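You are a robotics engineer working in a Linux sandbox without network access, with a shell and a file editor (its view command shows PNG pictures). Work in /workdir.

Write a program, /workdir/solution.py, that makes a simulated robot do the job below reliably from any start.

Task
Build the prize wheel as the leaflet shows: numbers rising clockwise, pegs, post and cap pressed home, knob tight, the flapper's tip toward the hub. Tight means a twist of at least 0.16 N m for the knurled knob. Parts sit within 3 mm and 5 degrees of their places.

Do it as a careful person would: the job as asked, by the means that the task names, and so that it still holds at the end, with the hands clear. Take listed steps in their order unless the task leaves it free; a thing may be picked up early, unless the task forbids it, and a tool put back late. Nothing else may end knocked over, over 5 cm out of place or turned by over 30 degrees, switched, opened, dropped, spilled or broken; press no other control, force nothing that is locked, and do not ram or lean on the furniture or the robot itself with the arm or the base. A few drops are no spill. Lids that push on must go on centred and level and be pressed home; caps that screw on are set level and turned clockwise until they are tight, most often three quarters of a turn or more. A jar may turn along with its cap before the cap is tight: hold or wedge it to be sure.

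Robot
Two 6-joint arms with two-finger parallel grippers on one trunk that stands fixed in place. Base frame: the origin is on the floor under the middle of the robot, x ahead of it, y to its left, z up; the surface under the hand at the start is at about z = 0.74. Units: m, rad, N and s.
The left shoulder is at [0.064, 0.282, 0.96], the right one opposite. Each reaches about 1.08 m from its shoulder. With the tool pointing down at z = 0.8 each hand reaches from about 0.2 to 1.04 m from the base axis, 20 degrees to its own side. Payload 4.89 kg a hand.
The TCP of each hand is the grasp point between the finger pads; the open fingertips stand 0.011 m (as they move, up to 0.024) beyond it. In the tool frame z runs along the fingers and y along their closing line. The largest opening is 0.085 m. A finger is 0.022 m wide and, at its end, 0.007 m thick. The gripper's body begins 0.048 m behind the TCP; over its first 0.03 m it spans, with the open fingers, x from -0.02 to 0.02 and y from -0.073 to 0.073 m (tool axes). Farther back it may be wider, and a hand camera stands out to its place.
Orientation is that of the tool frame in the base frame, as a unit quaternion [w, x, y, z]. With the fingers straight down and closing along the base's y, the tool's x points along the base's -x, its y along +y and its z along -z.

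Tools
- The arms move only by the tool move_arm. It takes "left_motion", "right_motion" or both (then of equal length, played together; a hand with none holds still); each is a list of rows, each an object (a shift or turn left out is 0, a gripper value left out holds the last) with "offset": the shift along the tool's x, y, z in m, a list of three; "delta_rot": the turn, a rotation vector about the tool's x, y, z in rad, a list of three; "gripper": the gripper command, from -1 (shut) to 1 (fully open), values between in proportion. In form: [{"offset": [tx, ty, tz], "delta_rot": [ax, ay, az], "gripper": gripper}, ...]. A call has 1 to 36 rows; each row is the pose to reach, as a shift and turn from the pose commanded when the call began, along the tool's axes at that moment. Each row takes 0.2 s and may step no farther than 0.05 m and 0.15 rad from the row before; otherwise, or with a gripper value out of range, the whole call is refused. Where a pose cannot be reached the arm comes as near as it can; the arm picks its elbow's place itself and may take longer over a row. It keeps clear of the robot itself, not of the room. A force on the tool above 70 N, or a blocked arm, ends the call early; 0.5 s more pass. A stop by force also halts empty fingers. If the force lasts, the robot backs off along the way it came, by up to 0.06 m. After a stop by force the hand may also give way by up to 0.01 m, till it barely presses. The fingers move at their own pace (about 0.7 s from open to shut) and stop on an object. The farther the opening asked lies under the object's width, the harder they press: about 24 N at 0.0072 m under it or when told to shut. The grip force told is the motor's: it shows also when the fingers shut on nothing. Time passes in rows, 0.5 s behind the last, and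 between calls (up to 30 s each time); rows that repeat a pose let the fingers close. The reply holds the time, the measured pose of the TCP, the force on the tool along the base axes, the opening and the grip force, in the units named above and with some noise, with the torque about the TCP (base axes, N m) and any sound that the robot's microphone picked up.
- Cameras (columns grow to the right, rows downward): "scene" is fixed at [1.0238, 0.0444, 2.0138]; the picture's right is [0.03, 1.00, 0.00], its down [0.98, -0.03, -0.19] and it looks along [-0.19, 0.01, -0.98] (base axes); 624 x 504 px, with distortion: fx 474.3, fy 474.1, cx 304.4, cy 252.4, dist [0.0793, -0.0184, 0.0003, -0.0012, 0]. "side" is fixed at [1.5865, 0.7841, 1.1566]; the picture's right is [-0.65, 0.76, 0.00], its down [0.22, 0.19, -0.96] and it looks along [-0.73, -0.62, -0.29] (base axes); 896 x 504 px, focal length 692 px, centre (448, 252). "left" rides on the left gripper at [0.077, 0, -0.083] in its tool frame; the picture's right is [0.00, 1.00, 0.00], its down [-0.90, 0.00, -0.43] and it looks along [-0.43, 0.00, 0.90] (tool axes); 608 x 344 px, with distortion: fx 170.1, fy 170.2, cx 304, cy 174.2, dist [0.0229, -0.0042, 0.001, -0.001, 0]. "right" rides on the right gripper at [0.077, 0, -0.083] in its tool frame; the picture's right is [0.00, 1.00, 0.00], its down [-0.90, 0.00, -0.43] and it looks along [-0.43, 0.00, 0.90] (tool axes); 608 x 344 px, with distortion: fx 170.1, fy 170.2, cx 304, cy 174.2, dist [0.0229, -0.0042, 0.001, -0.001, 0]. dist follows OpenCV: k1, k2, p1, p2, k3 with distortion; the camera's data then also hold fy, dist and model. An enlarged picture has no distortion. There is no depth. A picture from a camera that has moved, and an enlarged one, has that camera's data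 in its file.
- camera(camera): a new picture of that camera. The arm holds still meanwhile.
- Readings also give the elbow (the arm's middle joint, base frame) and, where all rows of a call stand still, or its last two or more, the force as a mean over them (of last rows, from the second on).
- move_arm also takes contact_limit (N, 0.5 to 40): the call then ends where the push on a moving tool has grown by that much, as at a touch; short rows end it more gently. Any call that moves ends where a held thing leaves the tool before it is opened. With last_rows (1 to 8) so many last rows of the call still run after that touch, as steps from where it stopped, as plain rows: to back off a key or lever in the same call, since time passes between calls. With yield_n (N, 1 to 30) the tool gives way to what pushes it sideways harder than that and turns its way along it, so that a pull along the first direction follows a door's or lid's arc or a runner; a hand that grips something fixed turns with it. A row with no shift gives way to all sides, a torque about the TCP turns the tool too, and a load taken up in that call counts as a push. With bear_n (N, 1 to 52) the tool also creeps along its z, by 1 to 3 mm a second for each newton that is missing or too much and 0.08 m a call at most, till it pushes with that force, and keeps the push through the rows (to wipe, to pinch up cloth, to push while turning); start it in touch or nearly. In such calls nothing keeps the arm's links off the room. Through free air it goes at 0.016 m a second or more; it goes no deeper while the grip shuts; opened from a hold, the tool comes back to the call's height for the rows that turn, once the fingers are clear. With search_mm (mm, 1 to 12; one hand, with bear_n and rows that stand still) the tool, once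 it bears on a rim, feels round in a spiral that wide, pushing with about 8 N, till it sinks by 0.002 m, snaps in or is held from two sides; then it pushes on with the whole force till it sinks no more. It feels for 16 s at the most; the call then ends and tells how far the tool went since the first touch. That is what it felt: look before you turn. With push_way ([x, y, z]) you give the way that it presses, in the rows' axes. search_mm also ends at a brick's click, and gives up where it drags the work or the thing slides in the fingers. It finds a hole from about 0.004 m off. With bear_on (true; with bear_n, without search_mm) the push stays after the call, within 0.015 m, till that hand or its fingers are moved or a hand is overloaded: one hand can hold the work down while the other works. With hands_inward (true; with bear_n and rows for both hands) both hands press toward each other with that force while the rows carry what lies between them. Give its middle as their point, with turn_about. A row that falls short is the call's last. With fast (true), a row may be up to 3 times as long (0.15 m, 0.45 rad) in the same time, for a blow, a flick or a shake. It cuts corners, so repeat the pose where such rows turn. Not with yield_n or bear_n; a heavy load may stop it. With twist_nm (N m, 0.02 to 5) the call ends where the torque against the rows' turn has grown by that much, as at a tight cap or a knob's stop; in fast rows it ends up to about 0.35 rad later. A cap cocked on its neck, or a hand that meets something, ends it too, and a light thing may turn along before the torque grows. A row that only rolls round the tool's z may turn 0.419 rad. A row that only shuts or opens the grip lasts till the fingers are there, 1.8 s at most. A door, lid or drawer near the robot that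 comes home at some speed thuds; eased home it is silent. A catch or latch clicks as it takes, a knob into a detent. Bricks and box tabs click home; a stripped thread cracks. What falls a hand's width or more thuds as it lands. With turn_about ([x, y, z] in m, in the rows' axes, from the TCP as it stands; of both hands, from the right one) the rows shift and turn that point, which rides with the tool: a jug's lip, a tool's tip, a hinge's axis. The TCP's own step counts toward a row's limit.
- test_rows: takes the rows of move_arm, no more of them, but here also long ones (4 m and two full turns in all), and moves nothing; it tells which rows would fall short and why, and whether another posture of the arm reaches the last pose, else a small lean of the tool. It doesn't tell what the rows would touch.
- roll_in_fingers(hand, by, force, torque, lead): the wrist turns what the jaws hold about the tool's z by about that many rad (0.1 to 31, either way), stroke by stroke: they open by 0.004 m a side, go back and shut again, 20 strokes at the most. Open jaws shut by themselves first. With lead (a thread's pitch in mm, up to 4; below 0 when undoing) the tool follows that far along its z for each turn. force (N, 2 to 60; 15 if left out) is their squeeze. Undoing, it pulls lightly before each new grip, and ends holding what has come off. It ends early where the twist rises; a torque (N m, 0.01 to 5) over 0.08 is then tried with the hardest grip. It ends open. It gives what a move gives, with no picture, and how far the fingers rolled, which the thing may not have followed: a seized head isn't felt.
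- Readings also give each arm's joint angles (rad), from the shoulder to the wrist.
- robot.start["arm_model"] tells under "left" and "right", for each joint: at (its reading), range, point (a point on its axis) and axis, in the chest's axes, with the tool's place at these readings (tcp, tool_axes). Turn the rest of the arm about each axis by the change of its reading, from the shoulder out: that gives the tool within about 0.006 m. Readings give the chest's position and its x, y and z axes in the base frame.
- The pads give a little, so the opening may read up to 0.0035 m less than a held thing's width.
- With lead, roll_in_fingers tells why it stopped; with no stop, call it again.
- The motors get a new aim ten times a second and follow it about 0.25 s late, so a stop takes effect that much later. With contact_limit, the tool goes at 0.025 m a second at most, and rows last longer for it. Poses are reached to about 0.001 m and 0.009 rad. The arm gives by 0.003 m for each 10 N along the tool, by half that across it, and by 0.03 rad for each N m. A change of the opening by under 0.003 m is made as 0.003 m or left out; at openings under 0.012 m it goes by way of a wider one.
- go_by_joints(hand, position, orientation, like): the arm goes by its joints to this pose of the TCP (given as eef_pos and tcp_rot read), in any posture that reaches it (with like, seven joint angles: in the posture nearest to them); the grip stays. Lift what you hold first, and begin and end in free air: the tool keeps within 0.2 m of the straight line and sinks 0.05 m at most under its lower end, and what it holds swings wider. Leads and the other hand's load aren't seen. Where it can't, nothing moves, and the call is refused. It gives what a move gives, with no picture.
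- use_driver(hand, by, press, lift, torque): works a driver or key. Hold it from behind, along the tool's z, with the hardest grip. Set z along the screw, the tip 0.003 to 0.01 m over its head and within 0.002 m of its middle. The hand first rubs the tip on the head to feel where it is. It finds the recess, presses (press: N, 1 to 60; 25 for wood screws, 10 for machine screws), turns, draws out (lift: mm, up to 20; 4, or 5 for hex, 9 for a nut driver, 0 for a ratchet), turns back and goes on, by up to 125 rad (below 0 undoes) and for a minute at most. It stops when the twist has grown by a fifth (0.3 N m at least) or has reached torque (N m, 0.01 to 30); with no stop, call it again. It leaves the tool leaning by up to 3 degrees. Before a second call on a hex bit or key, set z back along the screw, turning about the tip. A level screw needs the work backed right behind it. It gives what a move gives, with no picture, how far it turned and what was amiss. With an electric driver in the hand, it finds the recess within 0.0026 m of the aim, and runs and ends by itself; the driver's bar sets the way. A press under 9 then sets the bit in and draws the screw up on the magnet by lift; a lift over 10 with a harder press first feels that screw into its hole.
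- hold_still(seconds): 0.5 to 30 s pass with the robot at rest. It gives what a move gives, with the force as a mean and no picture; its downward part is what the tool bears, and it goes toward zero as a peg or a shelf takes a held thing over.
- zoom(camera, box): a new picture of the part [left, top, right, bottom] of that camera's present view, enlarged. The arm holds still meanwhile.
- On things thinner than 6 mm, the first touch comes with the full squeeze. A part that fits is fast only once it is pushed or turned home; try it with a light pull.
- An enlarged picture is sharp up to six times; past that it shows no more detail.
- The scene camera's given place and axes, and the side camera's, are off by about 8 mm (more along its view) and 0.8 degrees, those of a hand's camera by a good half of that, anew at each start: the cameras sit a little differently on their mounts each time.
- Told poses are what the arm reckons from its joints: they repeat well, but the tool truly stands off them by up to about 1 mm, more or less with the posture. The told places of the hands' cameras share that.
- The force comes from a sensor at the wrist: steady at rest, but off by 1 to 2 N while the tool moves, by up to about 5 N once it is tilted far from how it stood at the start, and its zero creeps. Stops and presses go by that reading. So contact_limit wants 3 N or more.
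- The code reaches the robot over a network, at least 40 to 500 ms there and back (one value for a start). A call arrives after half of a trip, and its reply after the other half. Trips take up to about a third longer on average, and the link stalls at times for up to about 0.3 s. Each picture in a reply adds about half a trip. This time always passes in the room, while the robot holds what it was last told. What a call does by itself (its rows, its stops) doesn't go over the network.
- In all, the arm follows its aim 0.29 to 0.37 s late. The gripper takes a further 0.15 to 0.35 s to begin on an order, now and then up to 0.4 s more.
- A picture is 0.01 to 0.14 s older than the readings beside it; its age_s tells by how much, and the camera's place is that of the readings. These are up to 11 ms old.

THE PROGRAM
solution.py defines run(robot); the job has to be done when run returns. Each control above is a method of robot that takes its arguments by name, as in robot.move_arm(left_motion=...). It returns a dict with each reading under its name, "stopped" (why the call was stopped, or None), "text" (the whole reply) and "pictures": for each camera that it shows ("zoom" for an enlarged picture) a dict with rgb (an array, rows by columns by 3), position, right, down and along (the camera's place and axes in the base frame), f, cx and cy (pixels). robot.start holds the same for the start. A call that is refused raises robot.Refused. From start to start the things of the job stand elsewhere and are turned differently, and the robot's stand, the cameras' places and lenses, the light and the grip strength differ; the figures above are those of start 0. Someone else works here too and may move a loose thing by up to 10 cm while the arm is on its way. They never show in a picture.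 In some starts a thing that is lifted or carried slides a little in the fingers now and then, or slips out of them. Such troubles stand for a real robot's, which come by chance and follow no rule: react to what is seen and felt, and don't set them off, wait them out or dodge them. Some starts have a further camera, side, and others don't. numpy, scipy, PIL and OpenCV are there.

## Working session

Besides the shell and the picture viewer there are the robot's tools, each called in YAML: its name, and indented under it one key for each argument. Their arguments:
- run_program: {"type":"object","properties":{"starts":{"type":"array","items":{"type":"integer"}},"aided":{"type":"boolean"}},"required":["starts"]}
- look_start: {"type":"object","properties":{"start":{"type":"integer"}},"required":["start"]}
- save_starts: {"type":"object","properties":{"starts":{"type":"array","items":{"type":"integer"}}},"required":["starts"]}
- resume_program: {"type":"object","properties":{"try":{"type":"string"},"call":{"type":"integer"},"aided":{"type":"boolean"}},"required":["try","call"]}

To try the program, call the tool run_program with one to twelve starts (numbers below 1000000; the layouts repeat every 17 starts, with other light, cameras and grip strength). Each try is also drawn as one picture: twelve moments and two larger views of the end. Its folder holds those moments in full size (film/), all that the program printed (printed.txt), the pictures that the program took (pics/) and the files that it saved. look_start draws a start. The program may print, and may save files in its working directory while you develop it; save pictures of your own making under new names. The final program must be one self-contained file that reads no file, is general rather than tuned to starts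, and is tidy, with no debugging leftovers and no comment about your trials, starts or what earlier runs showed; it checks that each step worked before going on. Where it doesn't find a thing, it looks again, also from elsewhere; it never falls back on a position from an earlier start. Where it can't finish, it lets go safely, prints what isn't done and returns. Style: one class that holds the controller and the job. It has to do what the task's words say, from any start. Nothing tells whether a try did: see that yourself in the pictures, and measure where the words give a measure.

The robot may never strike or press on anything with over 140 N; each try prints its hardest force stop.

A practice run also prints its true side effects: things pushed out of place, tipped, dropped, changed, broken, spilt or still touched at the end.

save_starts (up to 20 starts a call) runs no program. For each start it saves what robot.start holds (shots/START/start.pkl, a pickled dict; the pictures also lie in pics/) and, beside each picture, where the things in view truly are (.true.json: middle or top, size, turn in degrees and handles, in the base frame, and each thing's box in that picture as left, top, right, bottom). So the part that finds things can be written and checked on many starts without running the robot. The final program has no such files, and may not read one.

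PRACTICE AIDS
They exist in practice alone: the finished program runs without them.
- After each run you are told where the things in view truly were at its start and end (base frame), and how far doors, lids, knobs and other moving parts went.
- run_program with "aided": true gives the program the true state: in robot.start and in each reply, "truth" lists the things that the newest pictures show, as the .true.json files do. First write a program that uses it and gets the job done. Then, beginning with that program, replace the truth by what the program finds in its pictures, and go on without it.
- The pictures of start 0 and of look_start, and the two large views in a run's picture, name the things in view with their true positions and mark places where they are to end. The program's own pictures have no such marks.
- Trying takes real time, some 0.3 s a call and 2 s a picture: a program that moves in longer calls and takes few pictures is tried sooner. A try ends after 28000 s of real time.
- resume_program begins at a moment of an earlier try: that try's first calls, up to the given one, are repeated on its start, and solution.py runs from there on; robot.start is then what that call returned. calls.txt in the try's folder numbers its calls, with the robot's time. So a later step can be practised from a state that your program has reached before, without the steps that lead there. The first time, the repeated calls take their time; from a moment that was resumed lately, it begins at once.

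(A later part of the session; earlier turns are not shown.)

```bash
cd /workdir && wc -l src/*.py && cat build.py && cat src/i_job.py
```

```text
   222 src/a_head.py
   213 src/b_kit.py
   153 src/c_link.py
   111 src/d_arm.py
   127 src/e_fit.py
   149 src/f_find.py
   178 src/g_plan.py
   325 src/h_eye.py
   352 src/i_job.py
    89 src/z_dev.py
  1919 total
"""python3 build.py [final] [state=FILE] [stop=NAME] [extra=FILE]"""
import sys,glob,re,base64,zlib
opt=dict(a.split('=') if '=' in a else (a,1) for a in sys.argv[1:])
src=''.join(open(f).read() for f in sorted(glob.glob('/workdir/src/[a-y]_*.py')))
if 'final' in opt:
    src=''.join(l for l in src.splitlines(True) if not re.match(r'\s*self\.(note|checkpoint)\(',l))
else:
    dev=open('/workdir/src/z_dev.py').read()
    if 'state' in opt: dev=dev.replace('STATE = None','STATE = %r'%base64.b64encode(zlib.compress(open(opt['state'],'rb').read())).decode())
    if 'stop' in opt: dev=dev.replace('STOP = None','STOP = %r'%opt['stop'])
    src+=dev
    if 'extra' in opt: src+=open(opt['extra']).read()
open('/workdir/solution.py','w').write(src)
compile(src,'solution.py','exec')
print(len(src.splitlines()),'lines')
    # ------------------------------------------------------------ handling

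    def opening(self, hand, tool, width, solids):
        """The widest useful opening around a part for which the fingers have room."""
        for spare in np.array([20, 14, 10, 8]) * MM:
            if self.room(hand, tool[None], hand_spheres(width + spare), solids).min() > 2.5 * MM:
                return width + spare
        return width + 6 * MM

    @staticmethod
    def alike(name, T, like):
        """Of the poses that are all the same as T for a round part, the one nearest to like."""
        return T @ turn(z=heading(inverse(T) @ like)) if KINDS[name].turns == 1 or name in PEGS else T

    def lift(self, hand, height=HOVER):
        self.relax(hand)
        self.go(hand, shift(z=height) @ self.tool(hand), pace=0.5)

    def descend(self, hand, tool, width, name):
        """Brings the open fingers down around a thing."""
        over = max(s.corners[:, 2].max() for s in self.things[name].solids) - tool[2, 3] + fingertip(width)
        self.go(hand, shift(z=max(over, 10 * MM) + 6 * MM) @ tool, width)
        self.slide(hand, tool, contact_limit=6)
        self.note("at grasp", twist_between(tool, self.tool(hand)) / MM, self.force(hand))
        if self.tool(hand)[2, 3] > tool[2, 3] + 2.5 * MM:
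            raise Trouble(f"the fingers met something at the {name}")
        self.relax(hand)

    def take(self, move):
        """Looks at a part from above, grips it and lifts it. Returns False if it lies otherwise than planned."""
        hand, name, hold, sort = move.hand, move.name, move.hold, self.things[move.name].sort
        self.travel(hand, shift(z=HOVER + sort.rest[2, 3]) @ move.part @ hold.tool, hold.span + 20 * MM)
        self.measure(hand, name)
        part = self.alike(name, self.things[name].T, move.part)
        tool, solids = part @ hold.tool, self.solids([name])
        if norm(twist_between(move.part, part)[3:]) > 0.5 or np.isinf(self.effort(hand, tool[None], hold.span + 6 * MM, solids)):
            return False
        self.descend(hand, tool, self.opening(hand, tool, hold.span, solids), name)
        if hold.rough:  # the pads' corners have to be right down on the table
            self.slide(hand, shift(z=-4 * MM) @ tool, contact_limit=3)
            self.relax(hand)
        self.grip(hand, 0)
        self.note("grip", self.width(hand), hold.width, self.force(hand))
        if not hold.width - 4 * MM < self.width(hand) < hold.span + 2 * MM:
            self.ghosts.append(part[:3, 3])
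            raise Trouble(f"the fingers missed the {name}")
        grip = inverse(self.tool(hand)) @ tool @ inverse(hold.square)
        grip[1, 3] = inverse(hold.square)[1, 3]
        self.held = Record(hand=hand, name=name, grip=grip, width=hold.width, sort=sort, origin=part)
        if self.fitted("wheel"):
            self.draw_out(hand)
        self.lift(hand)
        return True

    def draw_out(self, hand):
        """Draws the held part out from under the wheel, if it reaches under its rim."""
        points = carry(self.tool(hand), self.load_spheres()[:, :3]) - self.things["wheel"].T[:3, 3]
        depth = KINDS["wheel"].radius + 3 * MM - norm(points[points[:, 2] < 0, :2]).min(initial=1)
        if depth > 0:
            self.lift(hand, 5 * MM)
            self.go(hand, shift(*1.2 * depth * unit(points.mean(0)[:2])) @ self.tool(hand), pace=0.5)

    def let_go(self):
        """Opens the fingers and lifts them off."""
        hand, name = self.held.hand, self.held.name
        self.relax(hand)
        self.held = None
        self.grip(hand, self.opening(hand, self.tool(hand), self.width(hand) + 1.5 * MM, self.solids([name])))
        self.lift(hand)

    def height_over(self, place):
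        return self.things[self.held.name].T[2, 3] - place[2, 3]

    def set_down(self, place):
        """Lays the held part on a free place of the table."""
        hand, name, planned = self.held.hand, self.held.name, place @ inverse(self.held.grip)
        self.travel(hand, shift(z=25 * MM) @ planned)
        self.slide(hand, shift(z=-6 * MM) @ planned, contact_limit=4)
        self.note("laid", name, self.height_over(place) / MM)
        self.let_go()
        self.set_thing(name, place)

    def lay_aside(self):
        """Lays the held part down wherever the hand can do so best. The post stands nowhere but in its rack."""
        hand, name, sort = self.held.hand, self.held.name, self.held.sort
        places = self.held.origin[None] if sort is KINDS["post"] else \
            np.vstack([shift(*spot, TABLE) @ spins(12) @ sort.rest for spot in self.free_spots(name)])
        costs = self.effort(hand, places @ inverse(self.held.grip), self.held.width + 8 * MM, self.solids([name]))
        self.set_down(places[costs.argmin()])

    def bear(self, hand, force, tools=None, **options):
        """Bears straight down with a force, in one place or along a way."""
        self.move(hand, tools or [self.tool(hand)] * 6, bear_n=force, push_way=(-self.tool(hand)[2, :3]).tolist(), **options)

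    def drag(self, move):
        """Pulls a part over the table with the shut fingertips."""
        hand, name, before = move.hand, move.name, self.middle(move.name)
        self.travel(hand, shift(z=HOVER) @ move.tool, OPEN / 2)
        self.measure(hand, name)
        tool = shift(*self.middle(name) - before) @ move.tool
        self.go(hand, shift(z=CLOSE) @ tool, 0)
        if not self.slide(hand, shift(z=-5 * MM) @ tool, contact_limit=4):
            raise Trouble(f"the fingertips missed the {name}")
        self.bear(hand, 4)
        self.bear(hand, 4, list(self.line(self.tool(hand), move.step @ self.tool(hand))[::2]))
        self.set_thing(name, move.step @ self.things[name].T)
        self.lift(hand)
        self.survey()

    def goal_for(self, place, planned):
        """The tool's pose that brings the held part to a place, near to the planned pose of the tool."""
        return self.alike(self.held.name, place, planned @ self.held.grip) @ inverse(self.held.grip)

    def rocked(self, name, place):
        """A peg's place as it leans when the wheel rocks under the push on its rim."""
        if name not in PEGS:
            return place
        axis = np.cross(UP, unit((place - self.things["wheel"].T)[:3, 3]))
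        return nudged(place @ shift(z=10 * MM), np.r_[0, 0, 0, axis * 2 * DEG]) @ shift(z=-10 * MM)

    def lower(self, way, place):
        """Lowers the held part till it meets something. Returns whether it has gone into the place.
        A peg's depth only tells that under a steady push, which takes up the wheel's rocking."""
        hand, name = self.held.hand, self.held.name
        self.follow(hand, way, contact_limit=5)
        self.note("down", name, self.height_over(place) / MM, self.force(hand), twist_between(way[-1], self.tool(hand)) / MM)
        if name in PEGS and self.height_over(place) > FITTINGS[name].within:
            self.bear(hand, 7)
            self.note("borne", name, self.height_over(place) / MM, self.force(hand))
        return -6.5 * MM < self.height_over(place) < FITTINGS[name].within

    def insert(self, place, planned, search):
        """Brings the held part into a place, with a last look at it just before it can meet a rim.
        Returns whether it went in."""
        hand, name, fitting = self.held.hand, self.held.name, FITTINGS[self.held.name]
        self.slide(hand, shift(z=fitting.entry + 8 * MM) @ self.goal_for(place, planned), contact_limit=5)
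        self.measure_load()
        goal = self.goal_for(place, planned)
        if not self.possible(hand, goal, self.held.width, self.solids([name])):
            raise Trouble(f"the {name} has slid too far in the fingers")
        over, end = shift(z=fitting.entry + 5 * MM) @ goal, shift(z=fitting.lowest) @ goal
        if self.lower([*self.line(self.tool(hand), over), *self.line(over, end)], place):
            return True
        if not search or self.height_over(place) < 0:
            return False
        self.bear(hand, 8, search_mm=4)
        self.note("searched", name, self.height_over(place) / MM, self.force(hand), twist_between(goal, self.tool(hand)) / MM)
        self.relax(hand)
        return self.lower(self.line(self.tool(hand), shift(z=min(fitting.lowest - self.height_over(place), 0)) @ self.tool(hand)), place)

    def fit(self, move):
        """Brings the held part into its seat, lets it go and checks it there."""
        hand, name, host = move.hand, move.name, SEATS[move.name][0]
        eye = (move.seat @ move.hold.tool @ self.mount[hand])[2, 3] - move.seat[2, 3]
        above = shift(z=max(FITTINGS[name].entry + 30 * MM, 75 * MM - eye))
        self.focus = name
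        self.home.discard(name)
        for attempt in range(3):
            self.travel(hand, above @ self.things[host].T @ move.seat @ move.hold.tool)
            self.measure_seat(hand, name)
            place = self.things[host].T @ move.seat
            if self.insert(self.rocked(name, place), place @ move.hold.tool, attempt > 0):
                self.let_go()
                seat = self.alike(name, move.seat, np.eye(4))
                self.set_thing(name, self.things[host].T @ seat, seat)
                self.inspect(hand, name)
                return
            self.lift(hand, above[2, 3] - self.height_over(place))
        raise Trouble(f"the {name} doesn't go into its seat")

    def handiest(self, name, tools, width, angles=(0,)):
        """Of the tool's poses in a fitted thing's frame, the one that serves best while the thing, or the
        wheel that carries it, turns by the angles. Returns the effort, the hand and the pose."""
        T = self.things[name].T
        axle = self.things["wheel"].T if name in PEGS else T
        ways = np.array([axle @ turn(z=angle) @ inverse(axle) @ T for angle in angles])[:, None] @ tools
        options = []
        for hand in HANDS:
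            joints = self.joints_for(hand, ways)
            costs = self.effort(hand, ways.reshape(-1, 4, 4), width, self.solids([name, *PEGS])).reshape(len(ways), -1).max(0)
            costs += 0.1 * np.abs(joints[0] - self.joints_for(hand, self.tool(hand))).sum(1)
            costs[(np.abs(np.diff(joints[..., 5], axis=0)) > 1).any(0)] = np.inf
            options.append((costs.min(), hand, tools[costs.argmin()]))
        return min(options, key=lambda option: option[0])

    def reach_for(self, name, tools, width, angles=(0,)):
        """Brings the handier hand over a fitted thing. Returns it and its best pose in the thing's frame."""
        cost, hand, tool = self.handiest(name, tools, width, angles)
        if np.isinf(cost):
            raise Trouble(f"no hand can get at the {name}")
        above = shift(z=40 * MM) @ self.things[name].T @ tool
        self.travel(hand, above, width)
        self.inspect(hand, name)
        self.travel(hand, above, width)
        return hand, tool

    def spin(self, name, angle):
        """Turns the wheel on its axle or the flapper on its pin."""
        handle = HANDLES[name if name == "flapper" else "peg" if self.fitted("cover") else "hub"]
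        shares, width = np.linspace(0, 1, int(abs(angle) / (8 * DEG)) + 2), handle.width + 8 * MM
        goal = self.things[name].T @ turn(z=angle)
        hand, tool = self.reach_for(name, handle.tools, width, angle * shares)
        start = self.things[name].T
        angle += wrap(heading(inverse(start) @ goal) - angle)
        self.descend(hand, start @ tool, width, name)
        self.grip(hand, handle.width - 3 * MM)
        self.follow(hand, [start @ turn(z=angle * share) @ tool for share in shares], pace=0.7)
        self.note("turned", self.force(hand), self.reading[hand + "_ft_torque"])
        self.grip(hand, width)
        self.move_thing(name, start @ turn(z=angle))
        self.lift(hand)
        self.inspect(hand, name)

    def tighten(self):
        """Screws the knob down till it is tight."""
        handle = HANDLES["knob"]
        hand, tool = self.reach_for("knob", handle.tools, handle.width + 8 * MM, span(0.9, 0.45))
        tool = self.things["knob"].T @ tool
        self.slide(hand, shift(z=28 * MM) @ tool)
        for _ in range(6):
            joints = np.linspace(self.joints_for(hand, self.tool(hand)), self.joints_for(hand, tool), 30)
            self.follow(hand, self.arm_at(hand, joints)[0], contact_limit=6)
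            reply = self.call("roll_in_fingers", hand=hand, by=17, lead=THREAD_LEAD, torque=TIGHT, force=30)
            self.note("rolled", twist_between(tool, self.tool(hand)) / MM, self.force(hand))
            if reply["stopped"]:
                self.lift(hand)
                return
        raise Trouble("the knob doesn't get tight")

    def secure(self, name):
        """Presses or screws a part home. It is home once it snaps, or if it ends low enough under the fingertips."""
        tops = ROUND @ shift(z=KINDS[name].corners[:, 2].max()) @ DOWN @ shift(z=-fingertip(0))
        if name == "knob":
            self.tighten()
        elif name in PEGS and self.handiest(name, tops, 0)[0] > 2 * TURN_COST:
            angles = np.array([-90, -60, -30, 30, 60, 90]) * DEG
            self.spin("wheel", min(angles, key=lambda angle: self.handiest(name, tops, 0, [angle])[0] + 0.1 * abs(angle)))
        hand, tool = self.reach_for(name, tops, 0)
        tool, self.focus = self.things[name].T @ tool, name
        self.go(hand, shift(z=14 * MM) @ tool)
        if not self.slide(hand, shift(z=-10 * MM) @ tool, contact_limit=5):
            self.forget(name)
            raise Trouble(f"the fingertips missed the {name}")
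        self.note("touched", name, twist_between(tool, self.tool(hand)) / MM, self.force(hand))
        for force, reach in [(6, 0)] if name == "knob" else PUSHES:
            self.move(hand, [shift(*self.force(hand) * GIVE * (1, 1, 0)) @ self.tool(hand)])
            strokes = [shift(*reach * at) @ self.tool(hand) for at in WIGGLE if reach]
            self.bear(hand, force, [self.tool(hand)] * 3 + strokes + [self.tool(hand)] * 3)
            self.note("pressed", name, force, name in self.home, twist_between(tool, self.tool(hand)) / MM, self.force(hand))
            if name in self.home:
                break
        if self.tool(hand)[2, 3] - tool[2, 3] < FITTINGS[name].home:
            self.home.add(name)
        self.lift(hand, 40 * MM)
        self.inspect(hand, name)
        if name not in self.home:
            raise Trouble(f"the {name} doesn't go home")

    # ------------------------------------------------------------ the job

    def advance(self, names):
        """Makes the next move toward fitting the easiest of some alike parts."""
        if self.missing(names) == names:
            raise Trouble(f"the {names[0]} isn't to be seen")
        move = self.choose([name for name in names if name in self.things])
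        self.note("plan", move)
        if hasattr(move, "step"):
            self.drag(move)
        elif getattr(move, "turn", 0):
            self.spin("wheel", move.turn)
        elif not self.take(move):
            return
        elif hasattr(move, "place"):
            self.set_down(move.place)
        else:
            self.fit(move)

    def turn_due(self, name):
        """How far the wheel has to turn for its blue segment to face the post, or the flapper for its tip
        to face the hub."""
        T, goal = (self.things[SEGMENTS[4]].T, 0) if name == "wheel" else (self.things[name].T, np.pi)
        return wrap(goal - heading(inverse(self.things["base"].T) @ T))

    def undone(self):
        return [name for name in sum(STEPS, []) if not self.fitted(name) or not (FITTINGS[name].home is None or name in self.home)]

    def due(self):
        """The parts that the leaflet's first open step still asks for."""
        return next(filter(None, ([name for name in names if name in self.undone()] for names in STEPS)), [])

    def next_move(self):
        """Does the next thing of the leaflet's first open step."""
        if self.table is None:
            self.get_bearings()
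        if self.due() == ["cover"]:
            self.review(SEGMENTS)
        due = self.due()
        loose = [name for name in due if not self.fitted(name)]
        if self.fitted("flapper") and abs(self.turn_due("flapper")) > 2.5 * DEG:
            self.spin("flapper", self.turn_due("flapper"))
        elif loose in (["cover"], ["flapper"]) and abs(self.turn_due("wheel")) > 5 * DEG:
            self.spin("wheel", np.clip(self.turn_due("wheel"), -120 * DEG, 120 * DEG))
        elif loose:
            self.advance(loose)
        else:
            self.secure(due[0])
        if due and not self.due():
            self.review(["flapper"])

    def finished(self):
        return not self.undone() and abs(self.turn_due("flapper")) <= 2.5 * DEG

    def clear_hands(self):
        """Gets the hands empty and away from all things."""
        for hand in HANDS:
            if self.tool(hand)[2, 3] < TABLE + 0.14:
                if not self.held and self.reading[hand + "_finger_force"] > 2:
                    self.grip(hand, self.width(hand) + 8 * MM)
                self.relax(hand)
                self.go(hand, self.arm_at(hand, self.column(hand, self.tool(hand), TABLE + 0.15))[0], pace=0.5)
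        if self.held:
            self.lay_aside()
        self.park()

    def build(self):
        """Works through the leaflet. After a setback it clears the hands and takes stock."""
        self.rise()
        troubled, moves, fewest = False, 0, np.inf
        while not self.finished() and self.doubt < MOST_SETBACKS and moves < MOST_MOVES:
            try:
                if troubled:
                    self.clear_hands()
                    if self.table is not None:
                        self.survey()
                troubled, moves = False, moves + 1
                self.checkpoint()
                self.next_move()
            except Trouble as trouble:
                print(f"Setback: {trouble}.")
                troubled, self.doubt = True, self.doubt + 1
            left = len(self.undone()) + sum(not self.fitted(name) for name in SEATS)
            if left < fewest:
                self.doubt, self.ghosts, moves, fewest = 0, [], 0, left
        try:
            self.clear_hands()
        except Trouble as trouble:
            print(f"The hands aren't clear: {trouble}.")
        print("The prize wheel is built." if self.finished() else f"Not done: {', '.join(self.undone()) or 'aiming the flapper'}.")


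def run(robot):
    WheelBuilder(robot).build()
```

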